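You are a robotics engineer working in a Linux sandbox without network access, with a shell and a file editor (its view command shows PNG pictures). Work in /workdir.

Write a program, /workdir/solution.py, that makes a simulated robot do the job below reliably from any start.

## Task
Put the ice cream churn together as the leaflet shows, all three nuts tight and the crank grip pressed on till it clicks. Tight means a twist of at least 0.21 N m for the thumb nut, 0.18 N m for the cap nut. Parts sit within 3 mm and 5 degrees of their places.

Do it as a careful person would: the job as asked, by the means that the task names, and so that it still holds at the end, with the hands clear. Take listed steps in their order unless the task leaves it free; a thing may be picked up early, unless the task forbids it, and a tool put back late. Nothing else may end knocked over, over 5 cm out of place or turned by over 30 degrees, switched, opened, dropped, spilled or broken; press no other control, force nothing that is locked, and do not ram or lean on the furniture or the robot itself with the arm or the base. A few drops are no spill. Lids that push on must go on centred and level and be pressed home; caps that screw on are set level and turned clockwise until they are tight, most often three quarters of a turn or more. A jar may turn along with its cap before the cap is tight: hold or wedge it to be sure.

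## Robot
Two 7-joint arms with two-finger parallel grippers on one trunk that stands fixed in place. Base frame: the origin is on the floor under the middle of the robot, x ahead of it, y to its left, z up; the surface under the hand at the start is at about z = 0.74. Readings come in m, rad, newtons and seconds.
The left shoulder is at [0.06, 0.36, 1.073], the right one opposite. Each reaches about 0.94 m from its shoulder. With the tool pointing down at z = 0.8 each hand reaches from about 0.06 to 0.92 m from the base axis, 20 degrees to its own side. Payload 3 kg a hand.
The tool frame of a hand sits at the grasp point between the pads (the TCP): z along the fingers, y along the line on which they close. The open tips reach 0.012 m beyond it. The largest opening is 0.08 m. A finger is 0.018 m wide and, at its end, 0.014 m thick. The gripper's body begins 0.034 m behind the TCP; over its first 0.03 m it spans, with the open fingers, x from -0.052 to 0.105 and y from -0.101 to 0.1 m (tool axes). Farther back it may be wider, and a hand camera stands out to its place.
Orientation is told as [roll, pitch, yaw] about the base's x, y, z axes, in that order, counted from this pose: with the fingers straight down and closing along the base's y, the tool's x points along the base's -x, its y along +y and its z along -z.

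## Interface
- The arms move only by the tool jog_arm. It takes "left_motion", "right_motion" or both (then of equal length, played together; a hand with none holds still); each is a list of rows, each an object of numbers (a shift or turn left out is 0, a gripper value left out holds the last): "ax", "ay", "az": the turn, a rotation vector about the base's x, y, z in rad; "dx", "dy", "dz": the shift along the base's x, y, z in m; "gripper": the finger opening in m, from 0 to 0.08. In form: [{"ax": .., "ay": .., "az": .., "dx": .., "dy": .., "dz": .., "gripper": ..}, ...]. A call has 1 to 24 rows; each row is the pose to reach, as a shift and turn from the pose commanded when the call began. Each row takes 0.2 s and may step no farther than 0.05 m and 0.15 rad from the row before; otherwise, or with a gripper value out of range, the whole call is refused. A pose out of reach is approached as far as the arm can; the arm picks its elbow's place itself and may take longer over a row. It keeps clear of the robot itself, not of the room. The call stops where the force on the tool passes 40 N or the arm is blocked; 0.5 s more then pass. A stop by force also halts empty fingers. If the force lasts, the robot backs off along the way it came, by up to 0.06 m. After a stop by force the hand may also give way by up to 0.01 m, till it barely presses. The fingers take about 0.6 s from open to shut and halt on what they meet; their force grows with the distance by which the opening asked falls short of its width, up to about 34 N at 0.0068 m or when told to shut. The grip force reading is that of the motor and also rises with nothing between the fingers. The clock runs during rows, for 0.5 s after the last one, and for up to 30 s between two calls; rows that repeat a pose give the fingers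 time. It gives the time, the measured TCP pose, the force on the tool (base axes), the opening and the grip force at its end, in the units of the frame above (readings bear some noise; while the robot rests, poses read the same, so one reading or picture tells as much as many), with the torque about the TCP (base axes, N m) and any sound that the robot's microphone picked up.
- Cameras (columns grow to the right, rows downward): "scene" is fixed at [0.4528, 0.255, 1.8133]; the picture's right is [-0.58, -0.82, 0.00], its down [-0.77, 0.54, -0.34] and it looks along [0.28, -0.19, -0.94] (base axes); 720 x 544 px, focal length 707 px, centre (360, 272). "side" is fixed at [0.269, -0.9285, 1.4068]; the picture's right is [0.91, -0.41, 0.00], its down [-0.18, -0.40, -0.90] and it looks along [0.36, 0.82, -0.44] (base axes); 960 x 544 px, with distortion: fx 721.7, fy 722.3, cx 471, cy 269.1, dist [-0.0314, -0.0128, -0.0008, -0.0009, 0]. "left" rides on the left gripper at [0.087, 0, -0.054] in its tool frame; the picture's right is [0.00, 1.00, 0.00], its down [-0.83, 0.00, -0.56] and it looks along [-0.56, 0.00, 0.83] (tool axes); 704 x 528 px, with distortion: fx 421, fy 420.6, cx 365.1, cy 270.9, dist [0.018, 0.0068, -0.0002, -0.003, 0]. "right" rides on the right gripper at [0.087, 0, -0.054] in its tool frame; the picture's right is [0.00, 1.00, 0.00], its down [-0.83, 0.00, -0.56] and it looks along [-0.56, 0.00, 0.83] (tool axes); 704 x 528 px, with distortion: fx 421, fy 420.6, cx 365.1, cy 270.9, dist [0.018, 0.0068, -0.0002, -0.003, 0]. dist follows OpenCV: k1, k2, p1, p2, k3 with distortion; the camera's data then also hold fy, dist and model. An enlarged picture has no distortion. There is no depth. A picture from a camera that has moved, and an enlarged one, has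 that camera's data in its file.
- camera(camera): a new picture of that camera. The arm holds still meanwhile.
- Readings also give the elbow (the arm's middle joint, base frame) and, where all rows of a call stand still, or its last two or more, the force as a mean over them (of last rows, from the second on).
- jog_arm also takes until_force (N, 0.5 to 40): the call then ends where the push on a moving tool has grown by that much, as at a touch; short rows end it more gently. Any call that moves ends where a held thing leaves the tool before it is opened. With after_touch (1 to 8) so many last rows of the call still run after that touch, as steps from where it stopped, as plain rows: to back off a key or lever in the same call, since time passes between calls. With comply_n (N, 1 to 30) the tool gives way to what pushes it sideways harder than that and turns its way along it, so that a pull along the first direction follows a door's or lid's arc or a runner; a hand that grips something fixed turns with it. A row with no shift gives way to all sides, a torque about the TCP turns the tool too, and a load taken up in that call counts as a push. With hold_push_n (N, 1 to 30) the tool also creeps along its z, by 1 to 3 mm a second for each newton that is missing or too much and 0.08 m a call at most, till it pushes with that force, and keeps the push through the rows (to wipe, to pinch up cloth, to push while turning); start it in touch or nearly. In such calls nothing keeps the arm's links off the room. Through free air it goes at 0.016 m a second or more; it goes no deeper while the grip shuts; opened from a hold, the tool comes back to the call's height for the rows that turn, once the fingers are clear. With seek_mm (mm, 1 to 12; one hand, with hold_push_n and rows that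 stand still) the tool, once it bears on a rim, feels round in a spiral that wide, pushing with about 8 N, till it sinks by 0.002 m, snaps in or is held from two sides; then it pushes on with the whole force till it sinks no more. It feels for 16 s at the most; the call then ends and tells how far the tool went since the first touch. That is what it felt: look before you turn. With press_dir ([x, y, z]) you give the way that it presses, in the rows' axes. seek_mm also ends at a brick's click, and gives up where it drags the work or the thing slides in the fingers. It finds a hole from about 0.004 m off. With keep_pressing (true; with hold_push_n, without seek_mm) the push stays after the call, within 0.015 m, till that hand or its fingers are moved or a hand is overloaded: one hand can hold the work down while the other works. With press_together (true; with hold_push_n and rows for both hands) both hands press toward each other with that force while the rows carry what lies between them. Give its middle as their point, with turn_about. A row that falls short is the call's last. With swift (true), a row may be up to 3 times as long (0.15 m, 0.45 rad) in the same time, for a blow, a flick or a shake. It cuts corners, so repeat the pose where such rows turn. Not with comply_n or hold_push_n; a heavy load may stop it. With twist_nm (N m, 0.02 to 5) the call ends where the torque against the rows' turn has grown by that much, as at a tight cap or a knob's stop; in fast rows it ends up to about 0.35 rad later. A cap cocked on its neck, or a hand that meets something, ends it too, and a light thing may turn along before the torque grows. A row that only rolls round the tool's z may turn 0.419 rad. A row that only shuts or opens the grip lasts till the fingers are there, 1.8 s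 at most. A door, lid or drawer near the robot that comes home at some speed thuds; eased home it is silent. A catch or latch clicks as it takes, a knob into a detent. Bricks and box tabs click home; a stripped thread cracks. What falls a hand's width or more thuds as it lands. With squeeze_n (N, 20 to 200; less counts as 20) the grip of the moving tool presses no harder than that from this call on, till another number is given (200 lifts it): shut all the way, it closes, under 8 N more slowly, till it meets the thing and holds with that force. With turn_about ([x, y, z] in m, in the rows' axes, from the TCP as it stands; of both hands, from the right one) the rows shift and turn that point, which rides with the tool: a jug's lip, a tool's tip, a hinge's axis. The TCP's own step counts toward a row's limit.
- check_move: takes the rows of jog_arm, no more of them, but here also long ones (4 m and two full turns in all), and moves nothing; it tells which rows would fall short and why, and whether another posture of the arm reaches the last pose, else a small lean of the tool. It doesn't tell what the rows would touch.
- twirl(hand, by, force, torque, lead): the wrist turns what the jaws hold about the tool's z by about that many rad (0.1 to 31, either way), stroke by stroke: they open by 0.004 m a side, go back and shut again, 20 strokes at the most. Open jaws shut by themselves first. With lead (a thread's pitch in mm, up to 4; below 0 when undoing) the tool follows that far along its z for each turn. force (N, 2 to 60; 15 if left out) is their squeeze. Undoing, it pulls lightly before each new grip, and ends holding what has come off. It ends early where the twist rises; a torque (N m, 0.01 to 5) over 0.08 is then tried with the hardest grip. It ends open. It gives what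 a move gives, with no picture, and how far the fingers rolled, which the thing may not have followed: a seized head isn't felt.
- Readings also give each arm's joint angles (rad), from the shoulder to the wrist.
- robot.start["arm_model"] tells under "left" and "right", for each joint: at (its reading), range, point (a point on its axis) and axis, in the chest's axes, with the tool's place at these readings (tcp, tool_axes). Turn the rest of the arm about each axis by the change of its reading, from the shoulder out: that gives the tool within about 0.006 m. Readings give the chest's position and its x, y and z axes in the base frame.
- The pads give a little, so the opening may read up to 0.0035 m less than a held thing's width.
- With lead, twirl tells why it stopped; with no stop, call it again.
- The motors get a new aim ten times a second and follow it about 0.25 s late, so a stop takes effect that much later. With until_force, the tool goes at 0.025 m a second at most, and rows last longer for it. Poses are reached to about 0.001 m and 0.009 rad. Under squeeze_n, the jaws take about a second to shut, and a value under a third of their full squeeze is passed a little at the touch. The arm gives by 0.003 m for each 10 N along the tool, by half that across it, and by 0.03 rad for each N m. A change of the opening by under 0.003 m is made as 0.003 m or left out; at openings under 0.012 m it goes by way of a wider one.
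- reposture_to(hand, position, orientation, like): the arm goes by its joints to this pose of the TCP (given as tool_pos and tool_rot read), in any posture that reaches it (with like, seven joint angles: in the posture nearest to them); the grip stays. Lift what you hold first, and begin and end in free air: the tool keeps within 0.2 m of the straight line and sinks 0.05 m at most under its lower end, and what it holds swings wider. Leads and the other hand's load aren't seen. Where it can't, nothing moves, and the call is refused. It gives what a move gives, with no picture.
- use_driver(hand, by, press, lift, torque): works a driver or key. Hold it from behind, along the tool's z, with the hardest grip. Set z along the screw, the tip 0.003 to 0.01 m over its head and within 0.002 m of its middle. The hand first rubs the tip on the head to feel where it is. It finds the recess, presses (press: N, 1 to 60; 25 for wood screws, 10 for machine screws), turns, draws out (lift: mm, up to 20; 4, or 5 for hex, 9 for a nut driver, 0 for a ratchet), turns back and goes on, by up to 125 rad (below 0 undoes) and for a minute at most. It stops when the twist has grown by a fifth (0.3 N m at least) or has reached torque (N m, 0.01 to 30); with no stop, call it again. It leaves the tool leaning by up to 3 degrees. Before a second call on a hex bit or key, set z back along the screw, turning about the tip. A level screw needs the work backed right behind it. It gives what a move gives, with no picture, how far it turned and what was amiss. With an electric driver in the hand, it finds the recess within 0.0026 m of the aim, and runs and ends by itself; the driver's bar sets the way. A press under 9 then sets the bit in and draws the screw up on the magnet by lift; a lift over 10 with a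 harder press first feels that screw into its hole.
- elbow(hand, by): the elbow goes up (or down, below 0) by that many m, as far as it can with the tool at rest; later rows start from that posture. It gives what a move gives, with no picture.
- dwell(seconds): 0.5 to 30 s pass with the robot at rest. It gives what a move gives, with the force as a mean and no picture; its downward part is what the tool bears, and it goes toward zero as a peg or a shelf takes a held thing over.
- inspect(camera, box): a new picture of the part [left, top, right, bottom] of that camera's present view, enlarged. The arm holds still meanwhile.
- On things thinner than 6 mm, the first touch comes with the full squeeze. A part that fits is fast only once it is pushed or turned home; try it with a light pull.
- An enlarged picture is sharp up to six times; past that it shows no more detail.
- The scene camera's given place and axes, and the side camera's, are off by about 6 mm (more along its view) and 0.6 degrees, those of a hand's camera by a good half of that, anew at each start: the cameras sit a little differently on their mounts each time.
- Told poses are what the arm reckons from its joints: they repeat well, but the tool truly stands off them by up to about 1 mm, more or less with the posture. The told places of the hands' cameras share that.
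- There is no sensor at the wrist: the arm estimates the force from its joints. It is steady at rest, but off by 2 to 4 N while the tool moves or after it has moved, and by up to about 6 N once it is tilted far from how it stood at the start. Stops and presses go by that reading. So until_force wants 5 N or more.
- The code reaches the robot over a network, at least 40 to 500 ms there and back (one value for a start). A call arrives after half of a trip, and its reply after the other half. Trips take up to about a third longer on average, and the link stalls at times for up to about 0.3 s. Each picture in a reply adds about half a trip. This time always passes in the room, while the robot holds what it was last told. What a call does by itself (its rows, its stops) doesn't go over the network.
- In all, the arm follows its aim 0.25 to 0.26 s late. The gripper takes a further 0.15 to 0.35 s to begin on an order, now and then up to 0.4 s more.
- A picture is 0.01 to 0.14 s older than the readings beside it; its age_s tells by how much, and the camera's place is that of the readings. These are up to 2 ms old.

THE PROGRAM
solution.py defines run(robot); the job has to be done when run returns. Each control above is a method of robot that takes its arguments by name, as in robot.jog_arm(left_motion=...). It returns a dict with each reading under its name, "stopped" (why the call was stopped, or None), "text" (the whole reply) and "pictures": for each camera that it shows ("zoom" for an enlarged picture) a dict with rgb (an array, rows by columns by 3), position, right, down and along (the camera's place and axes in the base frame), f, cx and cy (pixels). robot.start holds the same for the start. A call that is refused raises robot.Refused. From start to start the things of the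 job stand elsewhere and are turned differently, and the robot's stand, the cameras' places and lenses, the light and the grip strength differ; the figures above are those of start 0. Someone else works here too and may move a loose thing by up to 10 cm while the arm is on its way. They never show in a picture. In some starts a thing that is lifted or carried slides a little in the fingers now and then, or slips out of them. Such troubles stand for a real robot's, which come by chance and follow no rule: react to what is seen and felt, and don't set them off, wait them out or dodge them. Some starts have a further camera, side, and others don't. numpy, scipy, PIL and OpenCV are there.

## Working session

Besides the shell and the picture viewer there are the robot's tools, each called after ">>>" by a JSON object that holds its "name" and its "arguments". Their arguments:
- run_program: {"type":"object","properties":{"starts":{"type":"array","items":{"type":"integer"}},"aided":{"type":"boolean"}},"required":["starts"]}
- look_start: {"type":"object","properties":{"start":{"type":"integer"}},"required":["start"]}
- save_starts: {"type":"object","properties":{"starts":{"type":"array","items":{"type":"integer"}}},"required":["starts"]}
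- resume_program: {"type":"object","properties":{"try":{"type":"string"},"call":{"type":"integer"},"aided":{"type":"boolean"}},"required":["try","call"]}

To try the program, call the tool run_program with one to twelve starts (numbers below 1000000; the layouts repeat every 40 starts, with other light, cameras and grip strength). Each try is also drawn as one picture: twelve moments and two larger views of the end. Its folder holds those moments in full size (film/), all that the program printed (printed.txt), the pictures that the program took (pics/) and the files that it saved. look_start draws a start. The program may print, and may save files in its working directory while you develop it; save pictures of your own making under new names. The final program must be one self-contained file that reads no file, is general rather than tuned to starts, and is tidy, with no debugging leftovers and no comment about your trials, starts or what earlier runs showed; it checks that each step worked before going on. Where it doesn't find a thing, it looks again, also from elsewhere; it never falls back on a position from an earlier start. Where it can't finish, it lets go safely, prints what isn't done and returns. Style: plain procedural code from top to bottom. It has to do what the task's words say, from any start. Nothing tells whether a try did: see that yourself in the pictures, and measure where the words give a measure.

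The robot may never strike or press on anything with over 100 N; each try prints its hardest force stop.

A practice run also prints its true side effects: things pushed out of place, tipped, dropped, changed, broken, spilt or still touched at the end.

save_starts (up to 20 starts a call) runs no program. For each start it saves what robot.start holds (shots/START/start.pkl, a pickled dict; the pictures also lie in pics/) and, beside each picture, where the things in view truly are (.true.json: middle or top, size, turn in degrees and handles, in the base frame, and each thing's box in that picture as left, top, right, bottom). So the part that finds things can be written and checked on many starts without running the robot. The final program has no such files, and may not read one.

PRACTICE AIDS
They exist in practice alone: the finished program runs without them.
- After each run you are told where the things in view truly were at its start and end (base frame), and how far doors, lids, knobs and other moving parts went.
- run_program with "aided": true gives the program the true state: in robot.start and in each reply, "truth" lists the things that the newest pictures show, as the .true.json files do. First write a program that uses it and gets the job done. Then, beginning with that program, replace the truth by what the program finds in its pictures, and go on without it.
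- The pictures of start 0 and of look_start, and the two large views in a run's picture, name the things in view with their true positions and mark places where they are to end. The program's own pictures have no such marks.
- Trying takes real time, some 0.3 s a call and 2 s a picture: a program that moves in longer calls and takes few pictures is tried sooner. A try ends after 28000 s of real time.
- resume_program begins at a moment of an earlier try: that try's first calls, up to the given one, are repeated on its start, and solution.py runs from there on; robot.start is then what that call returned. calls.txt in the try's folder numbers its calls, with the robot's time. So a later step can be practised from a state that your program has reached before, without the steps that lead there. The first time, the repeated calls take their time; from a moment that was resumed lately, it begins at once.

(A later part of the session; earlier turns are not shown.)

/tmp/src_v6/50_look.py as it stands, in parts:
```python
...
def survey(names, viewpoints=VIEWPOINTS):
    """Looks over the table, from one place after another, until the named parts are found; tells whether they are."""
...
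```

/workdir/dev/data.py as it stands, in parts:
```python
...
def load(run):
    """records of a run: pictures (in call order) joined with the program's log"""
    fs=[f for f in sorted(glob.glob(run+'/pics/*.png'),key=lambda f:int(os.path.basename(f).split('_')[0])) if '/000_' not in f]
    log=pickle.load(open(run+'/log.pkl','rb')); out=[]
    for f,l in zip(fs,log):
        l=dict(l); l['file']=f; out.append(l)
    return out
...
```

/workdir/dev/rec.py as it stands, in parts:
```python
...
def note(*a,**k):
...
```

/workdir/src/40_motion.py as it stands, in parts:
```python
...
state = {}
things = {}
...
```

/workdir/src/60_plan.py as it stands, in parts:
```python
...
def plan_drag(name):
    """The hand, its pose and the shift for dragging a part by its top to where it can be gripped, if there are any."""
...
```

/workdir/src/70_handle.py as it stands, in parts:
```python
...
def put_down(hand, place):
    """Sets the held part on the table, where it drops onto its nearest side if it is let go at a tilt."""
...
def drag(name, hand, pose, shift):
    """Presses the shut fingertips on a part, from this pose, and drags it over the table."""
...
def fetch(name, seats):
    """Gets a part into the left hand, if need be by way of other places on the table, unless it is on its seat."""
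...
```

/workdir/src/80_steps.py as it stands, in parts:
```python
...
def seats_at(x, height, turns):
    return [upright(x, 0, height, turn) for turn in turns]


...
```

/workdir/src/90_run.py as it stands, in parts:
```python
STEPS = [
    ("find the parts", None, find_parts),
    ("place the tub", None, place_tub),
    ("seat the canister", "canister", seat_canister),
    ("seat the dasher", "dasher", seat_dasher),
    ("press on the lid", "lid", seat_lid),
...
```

```bash
cd /workdir; cat src/80_steps*; cat dev/res_bridge.py dev/rec.py
```

```text
# ---------------------------------------------------------------- the steps of the leaflet

ANY_TURN = np.radians(np.arange(0, 360, 15))
EITHER_WAY = (0, np.pi)
FORK_START = (0.56, -0.1, 1.03)
CRANK_AT_FORK = FORK_HEADING + np.pi + 0.03
FORK_GAP = 0.034
SQUARE_PLAY = 0.1


def seats_at(x, height, turns):
    return [upright(x, 0, height, turn) for turn in turns]


def on_axis(height):
    """Where the dasher's shaft passes this height above the table."""
    return apply(things["dasher"], (0, 0, TABLE + height - things["dasher"][2, 3]))


def centred(pose, point):
    return shifted(pose, *(point[:2] - pose[:2, 3]))


def assume_home(name, point, height):
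    things[name] = upright(*point[:2], TABLE + height, yaw_of(things[name]))


def confirm(name, height=HOVER):
    """Looks whether a part that has been let go sits where it is taken to be, and counts it to the churn if so."""
    rise("left", height)
    pose, score = locate(name, things[name], look_at("left", name), 0.005, 0.55 if "nut" in name else 0.1)
    note("confirm", name, score, pose, off=pose[:3, 3] - things[name][:3, 3])  #D
    if score < 0.3 or norm(pose[:3, 3] - things[name][:3, 3]) > 0.0055:
        raise RuntimeError("the %s does not sit in its place" % name)
    things[name] = pose
    state["seated"].append(name)


def find_parts():
    if not survey(list(LOOKS)):
        raise RuntimeError("not to be seen: " + ", ".join(name for name in LOOKS if name not in things))
    state["back"] = max([state["back"]] + [footprint(name, things[name], 16)[:, 0].max() + 0.02 for name in LOOKS])


def seat_canister():
    seats = seats_at(0, 0.014, ANY_TURN)
    if fetch("canister", seats):
        slide_on(hold_over("canister", seats, 0.105), 0.014)
        release("left")
    assume_home("canister", things["tub"][:3, 3], 0.014)
    confirm("canister")


def seat_dasher():
    seats = seats_at(0, 0.018, EITHER_WAY)
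    if fetch("dasher", seats):
        slide_on(centred(hold_over("dasher", seats, 0.115), things["canister"][:3, 3]), 0.012)
        release("left")
        rise("left")
        assume_home("dasher", things["canister"][:3, 3], 0.018)
    if not measure_shaft("left", 0.09):
        raise RuntimeError("the dasher does not stand in the canister")
    state["seated"].append("dasher")


def seat_lid():
    seats = seats_at(0, 0.1075, ANY_TURN)
    if state["setbacks"] and "left" not in state["held"]:
        measure_shaft("left", 0.09)
    if fetch("lid", seats):
        place = centred(hold_over("lid", seats, 0.08), things["canister"][:3, 3])
        slide_on(centred(shifted(place, dz=0.028), on_axis(0.16)), 0.0145)
        target = place @ inv(state["held"]["left"][1])
        settle("left", shifted(target, dz=0.012))
        lower("left", shifted(target, dz=-0.004), 0.0012, 12)
        release("left")
    for name, height in (("lid", 0.1075), ("dasher", 0.018)):
        assume_home(name, things["canister"][:3, 3], height)
    home = touch_top("lid", 0.025, 0.02)
    lowest = min(press(force) for force in (15, 22, 29, 30))
    rise("left", 0.025)
    grip("left", 0.05)
    if lowest > home + 0.0015:
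        raise RuntimeError("the lid does not go home")
    confirm("lid")


def seat_bridge():
    seats = seats_at(0, 0.136, EITHER_WAY)
    if fetch("bridge", seats):
        turns = [upright(0, 0, 0, turn) for turn in (0.012, -0.012)]
        slide_on(hold_over("bridge", seats, 0.052), 0.026, PROBES[:7] + turns + PROBES[7:])
        release("left")
    assume_home("bridge", things["tub"][:3, 3], 0.136)
    confirm("bridge")


def wind_wrist(goal, extra):
    """Turns the open jaws round a nut, by whole faces and this much more, until the wrist stands near the goal."""
    turns = np.arange(-5, 6) * np.pi / 3
    turn = turns[abs(wrist_turn("left", tool("left")) + turns - goal).argmin()]
    move("left", tool("left") @ frame(turn=(0, 0, -turn - extra)))


def twist(aim):
    """Turns the nut between the jaws on in small steps, up to this twist; gives what it bore, read as it is let go."""
    wind_wrist(1.0, 0.08)
    jog("left", [{"az": -0.04}, {"az": -0.08}, {"az": -0.08}])
    free, opening = reading("left", "wrist_torque")[2], reading("left", "opening")
    jog("left", [{"gripper": 0.0}], squeeze_n=200)
    for _ in range(30):
        jog("left", [{"az": -0.04}] * 2)
        if reading("left", "wrist_torque")[2] - free > aim:
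            break
    borne = reading("left", "wrist_torque")[2]
    grip("left", opening)
    note("twist", free, borne, reading("left", "wrist_torque")[2], steps=_ + 1)  #D
    return min(borne - free, borne - reading("left", "wrist_torque")[2] + 0.03)


def straddle(name):
    """Sets the open jaws round a nut that sits on its thread."""
    target = hand_pose(*apply(things[name], (0, 0, 0.017)), wrap(yaw_of(things[name]), np.pi / 3))
    travel("left", shifted(target, dz=0.04), 0.044)
    lower("left", target)


def run_down(name, height):
    """Runs the nut between the jaws down its thread, until it comes to bear or has had the turns for this height."""
    state["held"].pop("left", None)
    for _ in range(4):
        stopped = send("twirl", hand="left", by=25, force=15, torque=0.3, lead=1)["stopped"]
        note("twirl", name, tool("left")[:3, 3], stopped)  #D
        if reading("left", "opening") < 0.02:
            raise RuntimeError("the %s is not between the jaws" % name)
        things[name] = upright(*tool("left")[:2, 3], TABLE + height, yaw_and_lean(tool("left"))[0])
        move("left", shifted(tool("left"), dz=TABLE + height + 0.017 - tool("left")[2, 3]), until_force=9)
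        if stopped:
            break


def screw_down(name, height):
    """Tightens the nut between the jaws, and feels on its top that it has come down to this height."""
    for aim in (0.33, 0.38, 0.43, 0.48, 0.48):
        run_down(name, height)
        borne = twist(aim)
        if borne > 0.27:
            break
    else:
        raise RuntimeError("the %s does not come tight" % name)
    home = touch_top(name, SHAPES[name]["cloud"][:, 2].max(), 0)
    note("top", name, tool("left")[2, 3] - home)  #D
    if tool("left")[2, 3] > home + 0.003:
        raise RuntimeError("the %s is stuck above its seat" % name)
    print("The %s is home and bears a twist of %.2f N m." % (name, borne))
    rise("left", 0.02)
    grip("left", 0.044)


def seat_thumb_nut(name, x):
    seats = seats_at(x, 0.148, ANY_TURN)
    if fetch(name, seats):
        place = hold_over(name, seats, 0.034)
        stud = things["tub"] @ upright(x, 0, 0)
        picture = seen_past(look("left", apply(stud, STUD["cloud"])), "tub")
        pose, score = fit(STUD, stud, picture, (0.003, 0.003, 0, 0, 0, 0), 0.0005)
        note("stud", name, score, pose[:3, 3], off=pose[:3, 3] - stud[:3, 3])  #D
        slide_on(centred(shifted(place, dz=0.006), (pose if score > 0.4 else stud)[:3, 3]), 0.008)
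    else:
        straddle(name)
    screw_down(name, 0.148)
    confirm(name, 0.02)


def swing(hand, centre, angle):
    """Takes a hand round the upright axis through this point."""
    angles = np.linspace(0, angle, int(abs(angle) / 0.04) + 2)[1:]
    follow(hand, [turned_about(centre, part) @ tool(hand) for part in angles])


def measure_crank():
    """Measures which way the crank points; it may droop until the cap nut is tight."""
    droop = 0.2 * ("cap nut" not in state["seated"])
    spread = (0.001, 0.001, 0.001, 0.15 * droop, 0.5 * droop, 0.1)
    picture = seen_past(look_at("left", "crank"), "crank", "dasher")
    pose, score = fit(SHAPES["crank"], things["crank"], picture, (0.001, 0.001, 0, 0, droop, 0.25), spread=spread)
    if score < 0.5:
        picture = seen_past(look("left"), "crank", "dasher", "grip")
        guesses = [upright(*on_axis(0.1495), turn) for turn in np.radians(np.arange(0, 360, 24))]
        fits = [fit(SHAPES["crank"], guess, picture, (0.002, 0.002, 0, 0, droop, 0.25), spread=spread)
                for guess in guesses]
        pose, score = best_fit(fits + [(pose, score + 0.05)])
    note("crank", "crank", score, pose)  #D
    if score < 0.4:
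        raise RuntimeError("the crank is not to be seen on the shaft")
    set_crank(pose)


def set_crank(pose):
    things["crank"] = pose
    if state["clicked"]:
        things["grip"] = pose @ upright(PIN_X, 0, 0.0105)


def look_over_crank():
    travel("left", hand_pose(*apply(things["crank"], (PIN_X, 0, 0.1)), FORK_HEADING), 0.044)
    measure_crank()


def turn_crank(yaw, tolerance):
    """Turns the crank by its pin, or by the grip on that, until it points this way."""
    height = 0.0475 if state["clicked"] else 0.03
    for _ in range(6):
        look_over_crank()
        angle = wrap(yaw - yaw_of(things["crank"]))
        note("turn", np.degrees(angle))  #D
        if abs(angle) < tolerance:
            return
        angle = np.clip(angle, -1.2, 1.2)
        hand_yaw = wrap(yaw_of(things["crank"]) + angle / 2, np.pi) - angle / 2
        target = hand_pose(*apply(things["crank"], (PIN_X, 0, height)), hand_yaw)
        travel("left", shifted(target, dz=0.04))
        if lower("left", target) > 0.003:
            raise RuntimeError("the fingers met something on their way to the crank")
        grip("left", 0)
        swing("left", things["crank"][:3, 3], angle)
        grip("left", 0.044)
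        rise("left")
        set_crank(upright(*things["crank"][:3, 3], yaw_of(things["crank"]) + angle))
    raise RuntimeError("the crank does not stay as it is turned")


def seat_crank():
    seats = seats_at(0, 0.1495, [-np.pi / 2])
    if fetch("crank", seats):
        place = hold_over("crank", seats, 0.042)
        measure_shaft("left", 0.025)
        onto_square = wrap(yaw_of(things["dasher"]) - yaw_of(place), np.pi / 2)
        place = centred(place, on_axis(0.16)) @ upright(0, 0, 0, onto_square)
        slide_on(place, 0.0095, [upright(0, 0, 0, turn) for turn in (0, 0.12, -0.12, 0.24, -0.24)] + PROBES[1:7])
        crank = tool("left") @ state["held"]["left"][1]
        rise("left", 0.001)
        swing("left", crank[:3, 3], wrap(CRANK_AT_FORK - yaw_of(crank)))
        release("left")
        rise("left")
    measure_crank()
    if not on_seat("crank", seats[0]) or things["crank"][2, 3] > TABLE + 0.154:
        raise RuntimeError("the crank does not sit on the square of the shaft")
    state["seated"].append("crank")


def straight(hand, target, step=0.04, **options):
    """Moves the tool along a line, turning it the shortest way."""
    start = tool(hand)
    shift, turn = target[:3, 3] - start[:3, 3], turn_of(target @ inv(start))
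    count = int(max(norm(shift) / step, norm(turn) / 0.12)) + 1
    shares = (np.arange(count) + 1) / count
    return follow(hand, [shifted(frame(start[:3, 3], turn * share) @ frame(turn=turn_of(start)), *shift * share)
                         for share in shares], **options)


def fork_crank():
    """Sets the fingers of the right hand on either side of the crank, so that it cannot turn along with the nut."""
    park("right")
    travel("right", hand_pose(0.54, -0.26, 1.03), 0.048)
    send("reposture_to", hand="right", position=FORK_START, orientation=[0, -np.pi / 2 - 0.03, FORK_HEADING],
         like=[1.45, 1.15, -0.9, 1.55, -2.3, 0.65, -2.9])
    state["forked"] = True
    churn = centred(things["tub"], on_axis(0.16))
    straight("right", fork_pose(churn, 0.15))
    straight("right", fork_pose(churn, 0.11), 0.02)
    for _ in range(3):
        straight("right", fork_pose(churn, 0.06), 0.003, until_force=8)
    if norm(tool("right")[:3, 3] - fork_pose(churn, 0.06)[:3, 3]) > 0.004:
        raise RuntimeError("the right hand cannot get at the crank")
    grip("right", FORK_GAP)


def unfork():
    if state["forked"]:
        grip("right", 0.048)
        if tool("right")[2, 3] < 0.95:
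            straight("right", backed(tool("right"), 0.09), 0.015)
        straight("right", shifted(tool("right"), *(FORK_START - tool("right")[:3, 3])))
        send("reposture_to", hand="right", position=[0.54, -0.3, 1.03], orientation=[0, 0, 0],
             like=[0.1, 0, 0, 2.2, 0, 0.9, 0.1])
        state["forked"] = False


def centre_crank():
    """Sets the crank to the middle of its play on the square, to whose end the cap nut has dragged the dasher.

    Eased, the nut drags the dasher to the other end. Pressed into its socket, the dasher then stays while
    the fingertips spin the nut home by its dome.
    """
    grip("right", 0)
    wind_wrist(-0.8, 0.06)
    grip("left", 0)
    jog("left", [{"az": 0.125 * (index + 1)} for index in range(22)])
    swing("right", things["cap nut"][:3, 3], SQUARE_PLAY)
    grip("left", 0.044)
    touch_top("cap nut", 0.0205, 0.016)
    press(20)
    jog("left", [{"az": -0.14 * (index + 1)} for index in range(22)], hold_push_n=20)
    rise("left", 0.035)
    grip("right", FORK_GAP)


def seat_cap_nut():
    seats = seats_at(0, 0.161, ANY_TURN)
    if "left" not in state["held"]:
        turn_crank(CRANK_AT_FORK, 0.14)
    if fetch("cap nut", seats):
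        place = hold_over("cap nut", seats, 0.03)
        measure_shaft("left", 0.025)
        slide_on(centred(shifted(place, dz=0.006), on_axis(0.17)), 0.004)
    else:
        straddle("cap nut")
    fork_crank()
    run_down("cap nut", 0.161)
    centre_crank()
    straddle("cap nut")
    screw_down("cap nut", 0.161)
    unfork()
    things["crank"] = upright(*things["cap nut"][:2, 3], TABLE + 0.1495, CRANK_AT_FORK)
    confirm("cap nut", 0.02)


def press_grip():
    if "left" not in state["held"]:
        turn_crank(yaw_of(things["tub"]) - np.pi / 2, 0.6)
    pin = inv(things["tub"]) @ things["crank"] @ upright(PIN_X, 0, 0)
    seats = [upright(*pin[:2, 3], 0.16, turn) for turn in ANY_TURN]
    if fetch("grip", seats):
        place = hold_over("grip", seats, 0.046)
        measure_crank()
        state["heard"] = ""
        slide_on(centred(shifted(place, dz=0.002), apply(things["crank"], (PIN_X, 0, 0.03))), 0.0245)
        release("left")
    assume_home("grip", things["grip"][:3, 3], 0.16)
    touch_top("grip", 0.046, 0)
    for force in (14, 21, 27, 30):
        if "snap" not in state["heard"]:
            press(force)
    state["clicked"] = "snap" in state["heard"]
    rise("left", 0.025)
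    grip("left", 0.044)


def seat_grip():
    if not state["clicked"]:
        press_grip()
    if not state["clicked"]:
        raise RuntimeError("the grip does not click home")
    look_over_crank()
    confirm("grip", 0.001)


def square_crank():
    """Sets the crank square to the bridge, toward the robot."""
    measure_churn()
    turn_crank(yaw_of(things["tub"]) - np.pi / 2, 0.025)



_run3=run
def _setup():
    survey(["tub","bridge","crank","first nut","second nut","cap nut","grip"])
    measure_churn()
    for n,z in(("canister",.014),("dasher",.018),("lid",.1075)):
        things[n]=things["tub"]@upright(0,0,z); state["seated"].append(n)
    things["stand"]=upright(.854,.357,TABLE); state["back"]=.92
STEPS[:]=[("setup",None,_setup),STEPS[5]]
def run(robot):
    robot.jog_arm(left_motion=[dict(dz=.04),dict(dz=.08),dict(dz=.12)])
    st=robot.jog_arm(left_motion=[dict(dz=0)]); robot.start.update({k:v for k,v in st.items() if k!='pictures'})
    robot.start['pictures']={h:robot.camera(camera=h)['pictures'][h] for h in SIGN}
    _run3(robot)

# ---- dev recorder
import pickle as _pk, traceback as _tb
LOG=[]
_send=send
def send(control, **a):
    r=_send(control, **a)
    if r.get('pictures') and control in ('inspect','camera'):
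        h=a['camera']; rd=state['readings']
        LOG.append(dict(tag=state.get('tag'),hand=h,truth=r.get('truth'),opening=rd.get(h+'_opening'),mount=state.get('mount',{}).get(h),
                        things={k:v.copy() for k,v in things.items()},held=dict(state.get('held',{})),time=rd['time'],call=state.get('calls',0)+1))
    state['calls']=state.get('calls',0)+1
    if r.get('stopped') and 'as much as was asked' not in r['stopped']: print('  [stop]',state['calls'],r['stopped'])
    for l in r['text'].split('\n'):
        if 'out of reach' in l or 'heard' in l: print('  [text]',state['calls'],l[:160])
    return r
NAMES={'churn tub':'tub','churn canister':'canister','dasher':'dasher','canister lid':'lid','churn bridge':'bridge','churn crank':'crank','thumb nut':'thumb nut','cap nut':'cap nut','crank grip':'grip','dasher stand':'stand'}
def true_pose(t):
    T=upright(t['centre'][0],t['centre'][1],t['foot_top_z'][0],np.radians(t['yaw']))
    if NAMES[t['name']] in ('thumb nut','cap nut'): return T@upright(0,0,0,np.radians(30))
    return T@frame((-.026,0,0)) if NAMES[t['name']]=='crank' else T
def true_things(truth):
    out={}
    for t in truth:
        n=NAMES.get(t['name'])
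        if n=='thumb nut': n='second nut' if 'first nut' in out else 'first nut'
        if n: out[n]=true_pose(t)
    return out
def _f(v):
    if isinstance(v,np.ndarray) and v.shape==(4,4): return '[%.1f %.1f %.1f y%.1f t%.1f]'%(*v[:3,3]*1000,np.degrees(yaw_of(v)),np.degrees(np.arccos(min(1,abs(v[2,2])))))
    if isinstance(v,np.ndarray): return '('+' '.join('%.1f'%(x*1000) for x in v)+')'
    if isinstance(v,(float,np.floating)): return '%.4f'%v if abs(v)<.1 else '%.2f'%v
    return str(v)
def note(*a,**k):
    tr=''
    T=[v for v in a if isinstance(v,np.ndarray) and v.shape==(4,4)]
    if T and LOG and LOG[-1]['truth']:
        key={'first nut':'thumb nut','second nut':'thumb nut'}.get(a[1],a[1])
        c=[true_pose(t) for t in LOG[-1]['truth'] if NAMES.get(t['name'])==key]
        if c:
            c=min(c,key=lambda P:norm(P[:3,3]-T[0][:3,3])); per=np.radians(LOOKS[a[1]][2]) if a[1] in LOOKS else 0
            tr=' ERR'+_f(T[0][:3,3]-c[:3,3])+(' %.1f'%np.degrees(wrap(yaw_of(T[0])-yaw_of(c),per)) if per else '')
    if LOG: LOG[-1].setdefault('notes',[]).append((a,k))
    print('%d t%.0f'%(state.get('calls',0),state['readings']['time']),*map(_f,a),*['%s=%s'%(n,_f(v)) for n,v in k.items()],tr,flush=True)
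def dump():
    _pk.dump(LOG,open("log.pkl","wb")); print(" "*1200); print("END",len(state["seated"]),"seated"); print(" "*1200)
def on_setback(e):
    if not isinstance(e,RuntimeError): _tb.print_exc(file=__import__('sys').stdout)
    if 'slipped' in str(e):
        print('  EVENT',str(e),'left',_f(tool('left')),'right',_f(tool('right')),'tub',_f(things['tub']))
        state['show truth']=str(e).split(' slipped')[0][4:]
_send2=send
def send(control, **a):
    r=_send2(control, **a)
    n=state.get('show truth')
    if n and r.get('truth') and control=='inspect':
        key={'first nut':'thumb nut','second nut':'thumb nut'}.get(n,n)
        for t in r['truth']:
            if NAMES.get(t['name'])==key: print('  EVENT truth',n,t['centre'],'yaw',t['yaw'],'tilt',t['tilt'],t['foot_top_z']); state['show truth']=None
    return r
_run=run
def run(robot):
    try: _run(robot)
    finally: dump()
```

```bash
cd /workdir; cat > dev/exp_drag.py <<'EOF'

def _try(name):
    def step():
        survey([name])
        before = things[name].copy()
        way = plan_drag(name)
        note("way", name, before, way and way[0], way and way[1], way and way[2])
        if way:
            drag(name, *way)
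            note("after", name, things.get(name), moved=things[name][:3, 3] - before[:3, 3])
    return step
def _take():
    fetch("crank", seats_at(0, 0.1495, [-np.pi / 2]))
    note("fetched")
    put_down("left", state["spot"])
STEPS[:] = [STEPS[0], ("drag crank", "crank", _try("crank")), ("drag bridge", "bridge", _try("bridge"))]
MOST_SETBACKS = 2
EOF
dev/mk dev/exp_drag.py; python3 - <<'EOF'
import pickle,glob
f=glob.glob('/workdir/shots/*/start.pkl')[0]
s=pickle.load(open(f,'rb'))
m=s['arm_model']
print(type(m), m.keys() if hasattr(m,'keys') else m)
print(m['left'])
EOF
```

```text
2002 solution.py
<class 'dict'> dict_keys(['left', 'right'])
{'at': [0.09146, -0.08343, 0.02793, 2.11586, 0.00262, 1.10916, 0.11816], 'range': [[-2.86234, 2.86234], [-1.72788, 1.72788], [-2.86234, 2.86234], [0.10472, 3.03687], [-2.86234, 2.86234], [-0.57596, 3.12414], [-3.64774, 2.07694]], 'point': [[0.06, 0.36, 0.0], [0.06, 0.36, 0.0], [0.0338, 0.3624, 0.3149], [0.1154, 0.3526, 0.3218], [0.4933, 0.3076, 0.2246], [0.4933, 0.3076, 0.2246], [0.5806, 0.2973, 0.1176]], 'axis': [[0.0, 0.0, -1.0], [0.0912, 0.9958, 0.0], [0.083, -0.0076, -0.9965], [0.1188, 0.9929, 0.0023], [-0.8891, 0.1054, 0.4455], [0.1176, 0.9931, -0.0001], [0.0001, 0.0001, 1.0]], 'slides': [False, False, False, False, False, False, False], 'tcp': [0.5806, 0.2973, 0.0176], 'tool_axes': [[-1.0, -0.0003, 0.0001], [-0.0003, 1.0, -0.0001], [-0.0001, -0.0001, -1.0]]}
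```

>>> {"name": "run_program", "arguments": {"starts": [31,34,24,26], "aided": true}}

```text
start 31: the program ran to its end; ended at 91 s after 34 calls; force stops 0; side effects: none; picture: runs/056_start31/film.png
truly, at the start (base frame, m): churn tub middle [0.752, 0.153, 0.821], turned -105.0 degrees; churn canister middle [0.612, 0.362, 0.79], turned -95.0 degrees; dasher middle [0.754, 0.351, 0.82], turned -87.0 degrees; canister lid middle [0.75, 0.482, 0.753], turned -65.0 degrees; churn bridge middle [0.803, -0.049, 0.746], turned -3.0 degrees; churn crank middle [0.923, -0.131, 0.758], turned -69.0 degrees; thumb nut middle [0.644, -0.052, 0.747], turned -75.0 degrees; thumb nut middle [0.694, -0.226, 0.747], turned -84.0 degrees; cap nut middle [0.765, -0.115, 0.75], turned -109.0 degrees; crank grip middle [0.64, -0.145, 0.763], turned -57.0 degrees
truly, at the end (base frame, m): churn tub middle [0.752, 0.153, 0.821], turned -105.0 degrees; churn canister middle [0.612, 0.362, 0.79], turned -95.0 degrees; dasher middle [0.754, 0.351, 0.82], turned -87.0 degrees; canister lid middle [0.75, 0.482, 0.753], turned -65.0 degrees; churn bridge middle [0.842, -0.066, 0.746], turned -3.0 degrees; churn crank middle [0.828, -0.167, 0.759], turned -55.0 degrees; thumb nut middle [0.644, -0.052, 0.747], turned -75.0 degrees; thumb nut middle [0.694, -0.226, 0.747], turned -84.0 degrees; cap nut middle [0.765, -0.115, 0.75], turned -109.0 degrees; crank grip middle [0.64, -0.145, 0.763], turned -57.0 degrees; dasher stand middle [0.754, 0.351, 0.751], turned -87.0 degrees; jar lid middle [0.676, -0.705, 0.76], turned -90.0 degrees
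.3 t0.0] moved=(40.1 -16.9 -0.0)  ERR(0.3 -0.9 -0.0) -0.3
The churn is put together.
                                                                                                                                                                                                                                                                                                                                                                                                                                                                                                                                                                                                                                                                                                                                                                                                                                                                                                                                                                                                                                                                                                                                                                                                                                                
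END 0 seated

start 34: the program ran to its end; ended at 82 s after 25 calls; force stops 0; side effects: none; picture: runs/056_start34/film.png
truly, at the start (base frame, m): churn tub middle [0.711, 0.146, 0.821], turned -78.0 degrees; churn canister middle [0.61, 0.366, 0.79], turned -78.0 degrees; dasher middle [0.745, 0.359, 0.82], turned -95.0 degrees; canister lid middle [0.821, 0.488, 0.753], turned -84.0 degrees; churn bridge middle [0.797, -0.036, 0.746], turned -6.0 degrees; churn crank middle [0.865, -0.164, 0.758], turned -98.0 degrees; thumb nut middle [0.657, -0.102, 0.747], turned -56.0 degrees; thumb nut middle [0.637, -0.185, 0.747], turned -119.0 degrees; cap nut middle [0.645, -0.045, 0.75], turned -53.0 degrees; crank grip middle [0.756, -0.171, 0.763], turned -65.0 degrees
truly, at the end (base frame, m): churn tub middle [0.711, 0.146, 0.821], turned -78.0 degrees; churn canister middle [0.61, 0.366, 0.79], turned -78.0 degrees; dasher middle [0.745, 0.359, 0.82], turned -95.0 degrees; canister lid middle [0.821, 0.488, 0.753], turned -84.0 degrees; churn bridge middle [0.796, -0.101, 0.746], turned -2.0 degrees; churn crank middle [0.916, -0.216, 0.759], turned -83.0 degrees; thumb nut middle [0.657, -0.102, 0.747], turned -56.0 degrees; thumb nut middle [0.637, -0.185, 0.747], turned -119.0 degrees; cap nut middle [0.645, -0.045, 0.75], turned -53.0 degrees; crank grip middle [0.756, -0.171, 0.763], turned -65.0 degrees; dasher stand middle [0.745, 0.359, 0.751], turned -95.0 degrees; jar lid middle [0.676, -0.705, 0.76], turned -90.0 degrees
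78.2 t0.0] moved=(1.6 -67.4 -0.0)  ERR(1.0 -1.2 -0.0) 0.2
The churn is put together.
                                                                                                                                                                                                                                                                                                                                                                                                                                                                                                                                                                                                                                                                                                                                                                                                                                                                                                                                                                                                                                                                                                                                                                                                                                                
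END 0 seated

start 24: the program ran to its end; ended at 98 s after 31 calls; force stops 1, the hardest at 40 N; side effects: none; picture: runs/056_start24/film.png
truly, at the start (base frame, m): churn tub middle [0.792, 0.158, 0.821], turned -95.0 degrees; churn canister middle [0.605, 0.27, 0.79], turned -89.0 degrees; dasher middle [0.893, 0.342, 0.82], turned -109.0 degrees; canister lid middle [0.698, 0.506, 0.753], turned -114.0 degrees; churn bridge middle [0.707, -0.001, 0.746], turned -3.0 degrees; churn crank middle [0.803, -0.087, 0.758], turned -68.0 degrees; thumb nut middle [0.61, -0.071, 0.747], turned -103.0 degrees; thumb nut middle [0.68, -0.156, 0.747], turned -55.0 degrees; cap nut middle [0.723, -0.096, 0.75], turned -97.0 degrees; crank grip middle [0.804, -0.212, 0.763], turned -102.0 degrees
truly, at the end (base frame, m): churn tub middle [0.792, 0.158, 0.821], turned -95.0 degrees; churn canister middle [0.605, 0.27, 0.79], turned -89.0 degrees; dasher middle [0.893, 0.342, 0.82], turned -109.0 degrees; canister lid middle [0.698, 0.506, 0.753], turned -114.0 degrees; churn bridge middle [0.676, -0.024, 0.746], turned 7.0 degrees; churn crank middle [0.777, -0.15, 0.759], turned -63.0 degrees; thumb nut middle [0.61, -0.071, 0.747], turned -103.0 degrees; thumb nut middle [0.68, -0.156, 0.747], turned -55.0 degrees; cap nut middle [0.723, -0.096, 0.75], turned -97.0 degrees; crank grip middle [0.804, -0.212, 0.763], turned -102.0 degrees; jar lid middle [0.676, -0.705, 0.76], turned -90.0 degrees
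7.1 t0.0] moved=(-32.1 -24.9 -0.0)  ERR(0.4 0.5 -0.0) 0.1
The churn is put together.
                                                                                                                                                                                                                                                                                                                                                                                                                                                                                                                                                                                                                                                                                                                                                                                                                                                                                                                                                                                                                                                                                                                                                                                                                                                
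END 0 seated

start 26: the program ran to its end; ended at 93 s after 34 calls; force stops 0; side effects: none; picture: runs/056_start26/film.png
truly, at the start (base frame, m): churn tub middle [0.716, 0.146, 0.821], turned -80.0 degrees; churn canister middle [0.633, 0.355, 0.79], turned -81.0 degrees; dasher middle [0.861, 0.356, 0.82], turned -79.0 degrees; canister lid middle [0.791, 0.508, 0.753], turned -82.0 degrees; churn bridge middle [0.801, -0.021, 0.746], turned -7.0 degrees; churn crank middle [0.86, -0.171, 0.758], turned -65.0 degrees; thumb nut middle [0.574, -0.108, 0.747], turned -107.0 degrees; thumb nut middle [0.654, -0.135, 0.747], turned -55.0 degrees; cap nut middle [0.753, -0.082, 0.75], turned -91.0 degrees; crank grip middle [0.799, -0.182, 0.763], turned -91.0 degrees
truly, at the end (base frame, m): churn tub middle [0.716, 0.146, 0.821], turned -80.0 degrees; churn canister middle [0.633, 0.355, 0.79], turned -81.0 degrees; dasher middle [0.861, 0.356, 0.82], turned -79.0 degrees; canister lid middle [0.791, 0.508, 0.753], turned -82.0 degrees; churn bridge middle [0.761, -0.039, 0.746], turned -6.0 degrees; churn crank middle [0.817, -0.154, 0.759], turned -65.0 degrees; thumb nut middle [0.574, -0.108, 0.747], turned -107.0 degrees; thumb nut middle [0.654, -0.135, 0.747], turned -55.0 degrees; cap nut middle [0.753, -0.082, 0.75], turned -91.0 degrees; crank grip middle [0.799, -0.182, 0.763], turned -91.0 degrees; jar lid middle [0.676, -0.705, 0.76], turned -90.0 degrees
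8 t0.0] moved=(-36.1 -17.8 -0.0)  ERR(1.3 -0.3 -0.0) -0.2
The churn is put together.
                                                                                                                                                                                                                                                                                                                                                                                                                                                                                                                                                                                                                                                                                                                                                                                                                                                                                                                                                                                                                                                                                                                                                                                                                                                
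END 0 seated
```

```bash
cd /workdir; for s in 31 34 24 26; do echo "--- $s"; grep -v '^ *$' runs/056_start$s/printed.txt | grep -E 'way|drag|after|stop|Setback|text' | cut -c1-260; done
```

```text
--- 31
5 t10 == drag crank 
5 t10 way crank [911.1 -104.7 740.0 y-68.6 t0.0] right [908.5 -118.3 764.3 y15.0 t43.0] (-92.4 -38.3 0.0)  ERR(-2.6 2.0 -0.0) 0.4
16 t48 drag crank [912.9 -107.1 740.0 y-69.5 t0.0] hand=right shift=(-92.4 -38.3 0.0) at=(-0.2 -0.3 1.8) lean=0.75 stretch=7.12 force=(-1.8 3.0 -1.5)  ERR(-0.8 -0.4 -0.0) -0.5
18 t54 dragged crank at=(-89.9 -37.2 1.6) force=(4.7 2.7 9.7) 
21 t56 after crank [812.6 -145.6 740.0 y-55.3 t0.0] moved=(-98.4 -40.9 -0.0)  ERR(-0.4 0.1 -0.0) -0.3
21 t56 == drag bridge 
21 t56 way bridge [802.2 -50.0 740.0 y-3.0 t0.0] right [779.9 -44.1 763.9 y-120.0 t8.6] (41.6 -17.2 0.0)  ERR(-0.8 -1.0 -0.0) -0.0
29 t81 drag bridge [802.8 -49.7 740.0 y-3.2 t0.0] hand=right shift=(41.6 -17.2 0.0) at=(-0.4 0.4 1.5) lean=0.15 stretch=6.84 force=(0.4 0.7 -0.3)  ERR(-0.2 -0.7 -0.0) -0.2
30 t84 dragged bridge at=(41.8 -16.7 1.3) force=(-4.5 0.0 10.3) 
33 t85 after bridge [842.3 -66.9 740.0 y-3.3 t0.0] moved=(40.1 -16.9 -0.0)  ERR(0.3 -0.9 -0.0) -0.3
--- 34
5 t8 == drag crank 
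5 t8 way crank [866.8 -136.5 740.0 y-98.7 t0.0] right [863.4 -146.7 764.1 y15.0 t17.2] (-49.5 -49.5 0.0)  ERR(-1.8 1.8 -0.0) -0.7
12 t43 after crank [900.3 -177.1 740.0 y-85.4 t0.0] moved=(33.5 -40.7 -0.0)  ERR(-12.5 13.1 -0.0) -2.4
12 t43 == drag bridge 
12 t43 way bridge [795.5 -34.8 740.0 y173.9 t0.0] right [770.6 -32.1 763.0 y-90.0 t0.0] (-0.0 -70.0 0.0)  ERR(-1.5 1.2 -0.0) -0.1
19 t70 drag bridge [797.9 -37.8 740.0 y173.8 t0.0] hand=right shift=(-0.0 -70.0 0.0) at=(0.4 -0.1 1.1) lean=0.0000 stretch=7.03 force=(0.6 2.2 1.4)  ERR(0.9 -1.8 -0.0) -0.2
20 t74 dragged bridge at=(1.3 -67.5 1.0) force=(0.2 5.8 11.1) 
23 t75 after bridge [797.0 -102.2 740.0 y178.2 t0.0] moved=(1.6 -67.4 -0.0)  ERR(1.0 -1.2 -0.0) 0.2
--- 24
5 t9 == drag crank 
5 t9 way crank [795.2 -59.9 740.0 y-68.3 t0.0] right [799.5 -70.2 763.4 y-150.0 t8.6] (-26.8 -64.7 0.0)  ERR(1.9 3.0 -0.0) -0.3
15 t50 drag crank [792.8 -62.1 740.0 y-68.2 t0.0] hand=right shift=(-26.8 -64.7 0.0) at=(0.5 0.5 0.9) lean=0.15 stretch=6.84 force=(-2.0 -0.8 7.8)  ERR(-0.5 0.8 -0.0) -0.2
16 t54 dragged crank at=(-25.3 -63.8 1.0) force=(0.4 1.3 9.5) 
19 t56 after crank [763.9 -126.7 740.0 y-63.2 t0.0] moved=(-31.2 -66.9 -0.0)  ERR(-1.3 0.1 -0.0) -0.2
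19 t56 == drag bridge 
19 t56 way bridge [708.5 1.4 740.0 y-3.1 t0.0] right [683.5 2.7 763.0 y-105.0 t0.0] (-31.8 -31.8 0.0)  ERR(1.5 2.4 -0.0) -0.1
  [stop] 25 stopped in row 7 (right hand): the force on the tool passed its limit at 40 N (the readings are from after the stop); the commanded pose is now the measured one
26 t86 drag bridge [706.6 -0.1 740.0 y-3.2 t0.0] hand=right shift=(-31.8 -31.8 0.0) at=(0.6 -0.0 1.0) lean=0.0000 stretch=6.39 force=(0.9 -0.7 0.2)  ERR(-0.4 0.9 -0.0) -0.2
27 t90 dragged bridge at=(-28.9 -29.4 1.1) force=(4.5 2.6 9.0) 
30 t92 after bridge [676.4 -23.5 740.0 y7.1 t0.0] moved=(-32.1 -24.9 -0.0)  ERR(0.4 0.5 -0.0) 0.1
--- 26
5 t8 == drag crank 
5 t8 way crank [844.5 -146.9 740.0 y-65.4 t0.0] right [854.6 -156.4 763.4 y15.0 t8.6] (-41.6 17.2 0.0)  ERR(-4.5 0.6 0.0) -0.4
16 t50 drag crank [849.7 -147.7 740.0 y-65.9 t0.0] hand=right shift=(-41.6 17.2 0.0) at=(-3.3 -1.1 0.8) lean=0.15 stretch=7.17 force=(0.7 0.6 3.9)  ERR(0.7 -0.2 -0.0) -0.9
17 t53 dragged crank at=(-43.7 15.8 0.7) force=(2.9 -0.2 9.8) 
20 t55 after crank [806.4 -130.8 740.0 y-66.0 t0.0] moved=(-38.1 16.0 -0.0)  ERR(0.4 -0.4 -0.0) -1.0
20 t55 == drag bridge 
20 t55 way bridge [798.4 -21.5 740.0 y173.2 t0.0] right [774.5 -15.2 764.6 y-105.0 t17.2] (-41.6 -17.2 0.0)  ERR(-2.6 -0.5 -0.0) 0.2
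28 t82 drag bridge [802.1 -21.7 740.0 y173.6 t0.0] hand=right shift=(-41.6 -17.2 0.0) at=(-0.5 0.7 1.6) lean=0.30 stretch=6.83 force=(0.9 0.5 1.9)  ERR(1.1 -0.7 -0.0) 0.6
29 t85 dragged bridge at=(-39.6 -17.5 1.6) force=(3.2 0.7 9.6) 
32 t86 after bridge [762.3 -39.3 740.0 y173.8 t0.0] moved=(-36.1 -17.8 -0.0)  ERR(1.3 -0.3 -0.0) -0.2
```

```bash
cd /workdir; sed -n 18,32p runs/056_start24/calls.txt | cut -c1-400; grep -v '^ *$' runs/056_start24/printed.txt | tail -14 | cut -c1-250; ls runs/056_start24/ runs/056_start24/film
```

```text
18 56.6 s inspect
19 57.3 s inspect
20 76.2 s jog_arm
21 76.6 s inspect
22 77.2 s inspect
23 79.0 s jog_arm
24 82.4 s jog_arm
25 84.8 s jog_arm
26 86.5 s jog_arm
27 89.8 s jog_arm
28 91.7 s jog_arm
29 92.1 s inspect
30 92.8 s inspect
31 98.2 s jog_arm
19 t56 after crank [763.9 -126.7 740.0 y-63.2 t0.0] moved=(-31.2 -66.9 -0.0)  ERR(-1.3 0.1 -0.0) -0.2
19 t56 == drag bridge 
19 t56 way bridge [708.5 1.4 740.0 y-3.1 t0.0] right [683.5 2.7 763.0 y-105.0 t0.0] (-31.8 -31.8 0.0)  ERR(1.5 2.4 -0.0) -0.1
22 t76 close bridge 0.83 [706.6 -0.1 740.0 y-3.2 t0.0] off=(-1.9 -1.4 -0.0) all=0.83  ERR(-0.4 0.9 -0.0) -0.2
22 t76   near cap nut 0.77 [722.1 -94.3 740.0 y54.1 t0.0]  ERR(-0.9 1.7 -0.0) 1.1
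  [stop] 25 stopped in row 7 (right hand): the force on the tool passed its limit at 40 N (the readings are from after the stop); the commanded pose is now the measured one
26 t86 drag bridge [706.6 -0.1 740.0 y-3.2 t0.0] hand=right shift=(-31.8 -31.8 0.0) at=(0.6 -0.0 1.0) lean=0.0000 stretch=6.39 force=(0.9 -0.7 0.2)  ERR(-0.4 0.9 -0.0) -0.2
27 t90 dragged bridge at=(-28.9 -29.4 1.1) force=(4.5 2.6 9.0) 
30 t92 close bridge 0.83 [676.4 -23.5 740.0 y7.1 t0.0] off=(1.6 8.4 -0.0) all=0.83  ERR(0.4 0.5 -0.0) 0.1
30 t92   near first nut 0.75 [610.7 -70.3 740.0 y-14.0 t0.0]  ERR(0.7 0.7 -0.0) -1.0
30 t92   near cap nut 0.71 [721.6 -94.7 740.0 y52.8 t0.0]  ERR(-1.4 1.3 -0.0) -0.2
30 t92 after bridge [676.4 -23.5 740.0 y7.1 t0.0] moved=(-32.1 -24.9 -0.0)  ERR(0.4 0.5 -0.0) 0.1
The churn is put together.
END 0 seated
runs/056_start24/:
calls.txt
film
film.png
log.pkl
pics
printed.txt
solution.py

runs/056_start24/film:
00_0s.png
01_5s.png
02_31s.png
03_40s.png
04_46s.png
05_54s.png
06_54s.png
07_76s.png
08_82s.png
09_90s.png
10_98s.png
11_98s.png
```

View /workdir/runs/056_start24/film.png

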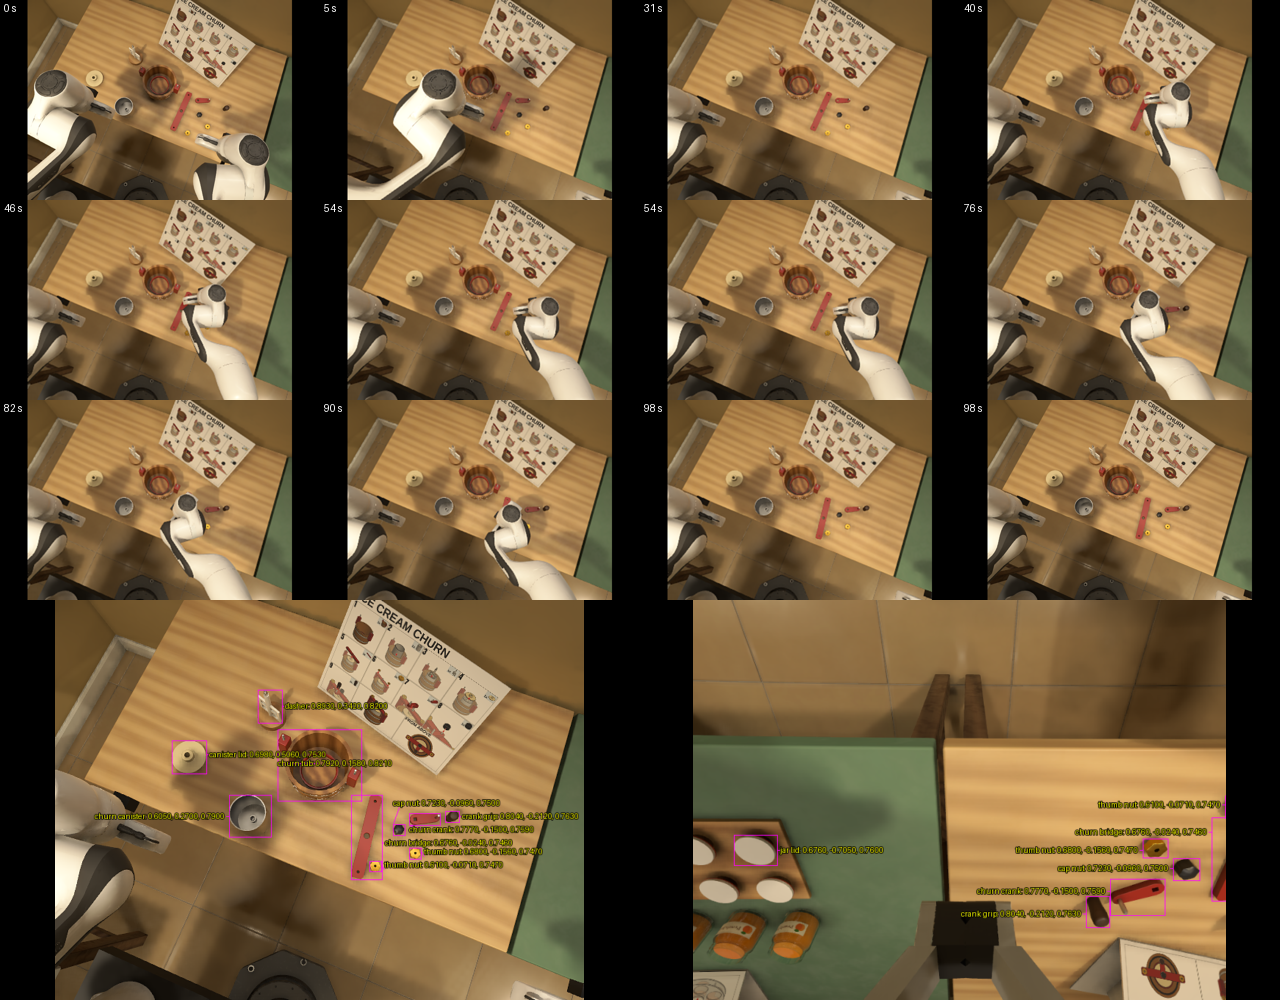

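```bash
cd /workdir; grep -v '^ *$' runs/055_start30/printed.txt | cut -c1-200; tail -40 runs/055_start30/calls.txt | head -5; grep -v '^ *$' runs/052_start92/printed.txt | grep -n -B12 -A10 'slipped' | cut -c1-220 | tail -50
```

```text
The first nut is home and bears a twist of 0.37 N m.
The second nut is home and bears a twist of 0.42 N m.
Setback while trying to put on the crank: the crank slipped out of the fingers
The cap nut is home and bears a twist of 0.33 N m.
Setback while trying to press on the grip: the grip slipped out of the fingers
Setback while trying to press on the grip: the grip is nowhere to be seen
Setback while trying to press on the grip: the grip is nowhere to be seen
Setback while trying to press on the grip: the grip is nowhere to be seen
Setback while trying to press on the grip: the grip is nowhere to be seen
Setback while trying to press on the grip: the grip is nowhere to be seen
Not done: press on the grip; set the crank square
648 1886.4 s inspect
649 1891.2 s jog_arm
650 1894.3 s jog_arm
651 1894.5 s inspect
652 1894.8 s inspect
114-234 t756 close tub 0.57 [735.9 157.2 740.0 y-89.2 t0.0] off=(-0.1 -0.1 -0.0) all=0.57  ERR(-0.1 -0.8 0.0) -1.2
115-236 t760 find second nut 0.72 [637.9 -129.3 740.0 y32.8 t0.0] all=0.72 0.55 0.43  ERR(-4.1 -0.3 -0.0) -2.2
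116-240 t770 close second nut 0.85 [640.9 -129.2 740.0 y-27.4 t0.0] off=(3.0 0.1 -0.0) all=0.84 0.85 0.43  ERR(-1.1 -0.2 -0.0) -2.4
117-240 t770   near crank 0.69 [795.3 -148.3 740.0 y-93.1 t0.0]  ERR(-5.0 -0.3 -0.0) -0.1
118-240 t770   near cap nut 0.66 [708.4 -116.6 740.0 y-5.4 t0.0]  ERR(-2.6 -0.6 -0.0) 0.6
119-240 t770   near grip 0.86 [697.9 -185.5 740.0 y-0.0 t0.0]  ERR(-2.1 -0.5 -0.0)
120-244 t780 close tub 0.56 [736.1 157.3 740.0 y-89.2 t0.0] off=(0.1 0.1 0.0) all=0.56  ERR(0.1 -0.7 0.0) -1.2
121-247 t785 close second nut 0.86 [642.6 -129.9 740.0 y-25.5 t0.0] off=(1.7 -0.8 0.0) all=0.86 0.85 0.58 0.59 0.47  ERR(0.6 -0.9 0.0) -0.5
122-247 t785   near crank 0.62 [798.0 -150.5 740.0 y-90.0 t0.0]  ERR(-2.3 -2.5 -0.0) 3.0
123-247 t785   near cap nut 0.82 [711.5 -117.5 740.0 y-7.4 t0.0]  ERR(0.5 -1.5 -0.0) -1.4
124-247 t785   near grip 0.81 [699.6 -186.8 740.0 y-0.0 t0.0]  ERR(-0.4 -1.8 -0.0)
125-250 t795 pick second nut 0.0276 [642.6 -129.9 740.0 y-25.5 t0.0] hand=left cost=-0.30 lean=0.0000 x=0.0000  ERR(0.6 -0.9 0.0) -0.5
126-  [stop] 251 stopped in row 5 (left hand): the held thing left the tool; the commanded pose is now the measured one
127:Setback while trying to tighten the second thumb nut: the second nut slipped out of the fingers
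128:  EVENT the second nut slipped out of the fingers left [642.2 -129.5 806.7 y154.6 t0.1] right [470.3 -419.7 1030.1 y-179.9 t0.1] tub [736.1 157.3 740.0 y-89.2 t0.0]
129-251 t797 == tighten the second thumb nut 
130-  EVENT truth second nut [0.739, 0.062, 0.895] yaw -166.0 tilt 0 [0.888, 0.903]
131-  EVENT truth second nut [0.634, -0.138, 0.747] yaw -58.0 tilt 0 [0.74, 0.755]
132-256 t804 close tub 0.55 [736.0 157.3 740.0 y-88.3 t0.0] off=(-0.0 0.0 0.0) all=0.55  ERR(0.0 -0.7 0.0) -0.3
133-258 t808 find second nut 0.74 [629.6 -137.9 740.0 y30.5 t0.0] all=0.74 0.56 0.45  ERR(-4.4 0.1 -0.0) -1.5
134-262 t817 close second nut 0.85 [632.9 -137.9 740.0 y-31.3 t0.0] off=(3.3 0.0 0.0) all=0.84 0.85 0.26 0.40 0.32  ERR(-1.1 0.1 0.0) -3.3
135-262 t817   near crank 0.65 [795.5 -148.5 740.0 y-93.0 t0.0]  ERR(-4.8 -0.5 -0.0) -0.0
136-262 t817   near cap nut 0.67 [708.7 -116.9 740.0 y-6.1 t0.0]  ERR(-2.3 -0.9 -0.0) -0.1
137-262 t817   near grip 0.85 [698.2 -185.7 740.0 y-0.0 t0.0]  ERR(-1.8 -0.7 -0.0)
138-266 t828 close tub 0.54 [736.0 157.4 740.0 y-88.3 t0.0] off=(0.0 0.1 -0.0) all=0.54  ERR(0.0 -0.6 0.0) -0.3
--
195-487 t1586 == press on the grip 
196-489 t1590 crank crank 0.81 [734.3 156.1 888.9 y-159.6 t0.0]  ERR(0.0 -1.2 -0.1) -0.6
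197-489 t1590 turn -19.16 
198-493 t1595 close tub 0.55 [735.5 157.4 740.0 y-88.8 t0.0] off=(0.6 -1.1 0.0) all=0.55  ERR(0.5 -0.6 0.0) 0.2
199-493 t1595 plan move grip 0.53 right [640.0 -140.0 740.0 y-0.0 t0.0]  ERR(-60.0 45.0 0.0)
200-497 t1607 close grip 0.94 [699.0 -185.2 740.0 y-0.0 t0.0] off=(-0.3 -0.3 0.0) all=0.94  ERR(-1.0 -0.2 -0.0)
201-503 t1617 pick grip 0.0248 [699.0 -185.2 740.0 y-0.0 t0.0] hand=right cost=-0.28 lean=0.0000 x=0.0000  ERR(-1.0 -0.2 -0.0)
202-506 t1621 held grip 0.88 [641.1 -140.7 759.4 y0.2 t1.5] off=(-0.0 -0.0 0.2) turn=(5.2 -28.1 0.2)  ERR(0.1 -0.7 -0.6)
203-516 t1642 close grip 0.93 [639.9 -141.1 740.0 y-0.2 t0.0] off=(-0.1 -1.0 0.0) all=0.93  ERR(0.9 -1.1 0.0)
204-522 t1652 pick grip 0.0248 [639.9 -141.1 740.0 y-0.2 t0.0] hand=left cost=-0.13 lean=0.0000 x=0.0000  ERR(0.9 -1.1 0.0)
205-  [stop] 524 stopped in row 16 (left hand): the held thing left the tool; the commanded pose is now the measured one
206-  [text] 524 heard: thud
207:Setback while trying to press on the grip: the grip slipped out of the fingers
208:  EVENT the grip slipped out of the fingers left [671.6 61.5 1015.9 y136.9 t0.3] right [470.6 -419.7 1030.3 y-179.9 t0.3] tub [735.5 157.4 740.0 y-88.8 t0.0]
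209-524 t1658 == press on the grip 
210-  [text] 525 heard: thud, thud
211-  EVENT truth grip [0.489, 0.116, 0.012] yaw -24.0 tilt 86 [-0.005, 0.029]
212-527 t1660 close tub 0.55 [735.5 157.4 740.0 y-89.8 t0.0] off=(0.0 0.0 0.0) all=0.55  ERR(0.5 -0.6 0.0) -0.8
213-529 t1663 crank crank 0.80 [734.4 156.1 888.6 y-159.7 t0.0]  ERR(0.1 -1.2 -0.4) -0.7
214-529 t1663 turn -20.12 
215-531 t1667 find grip 0.44 [930.6 -109.3 751.3 y-140.6 t87.0] all=0.33 0.44  ERR(441.6 -226.3 756.3)
216-534 t1679 find grip 0.40 [928.8 -162.9 751.3 y66.4 t87.0] all=0.37 0.40  ERR(439.8 -279.9 756.3)
217-538 t1693 close tub 0.55 [735.4 157.3 740.0 y-89.8 t0.0] off=(-0.1 -0.2 0.0) all=0.55  ERR(0.4 -0.7 0.0) -0.8
218-539 t1693 churn grip 0.69 [681.7 138.7 896.7 y-90.9 t1.6]  ERR(192.7 21.7 901.7)
```

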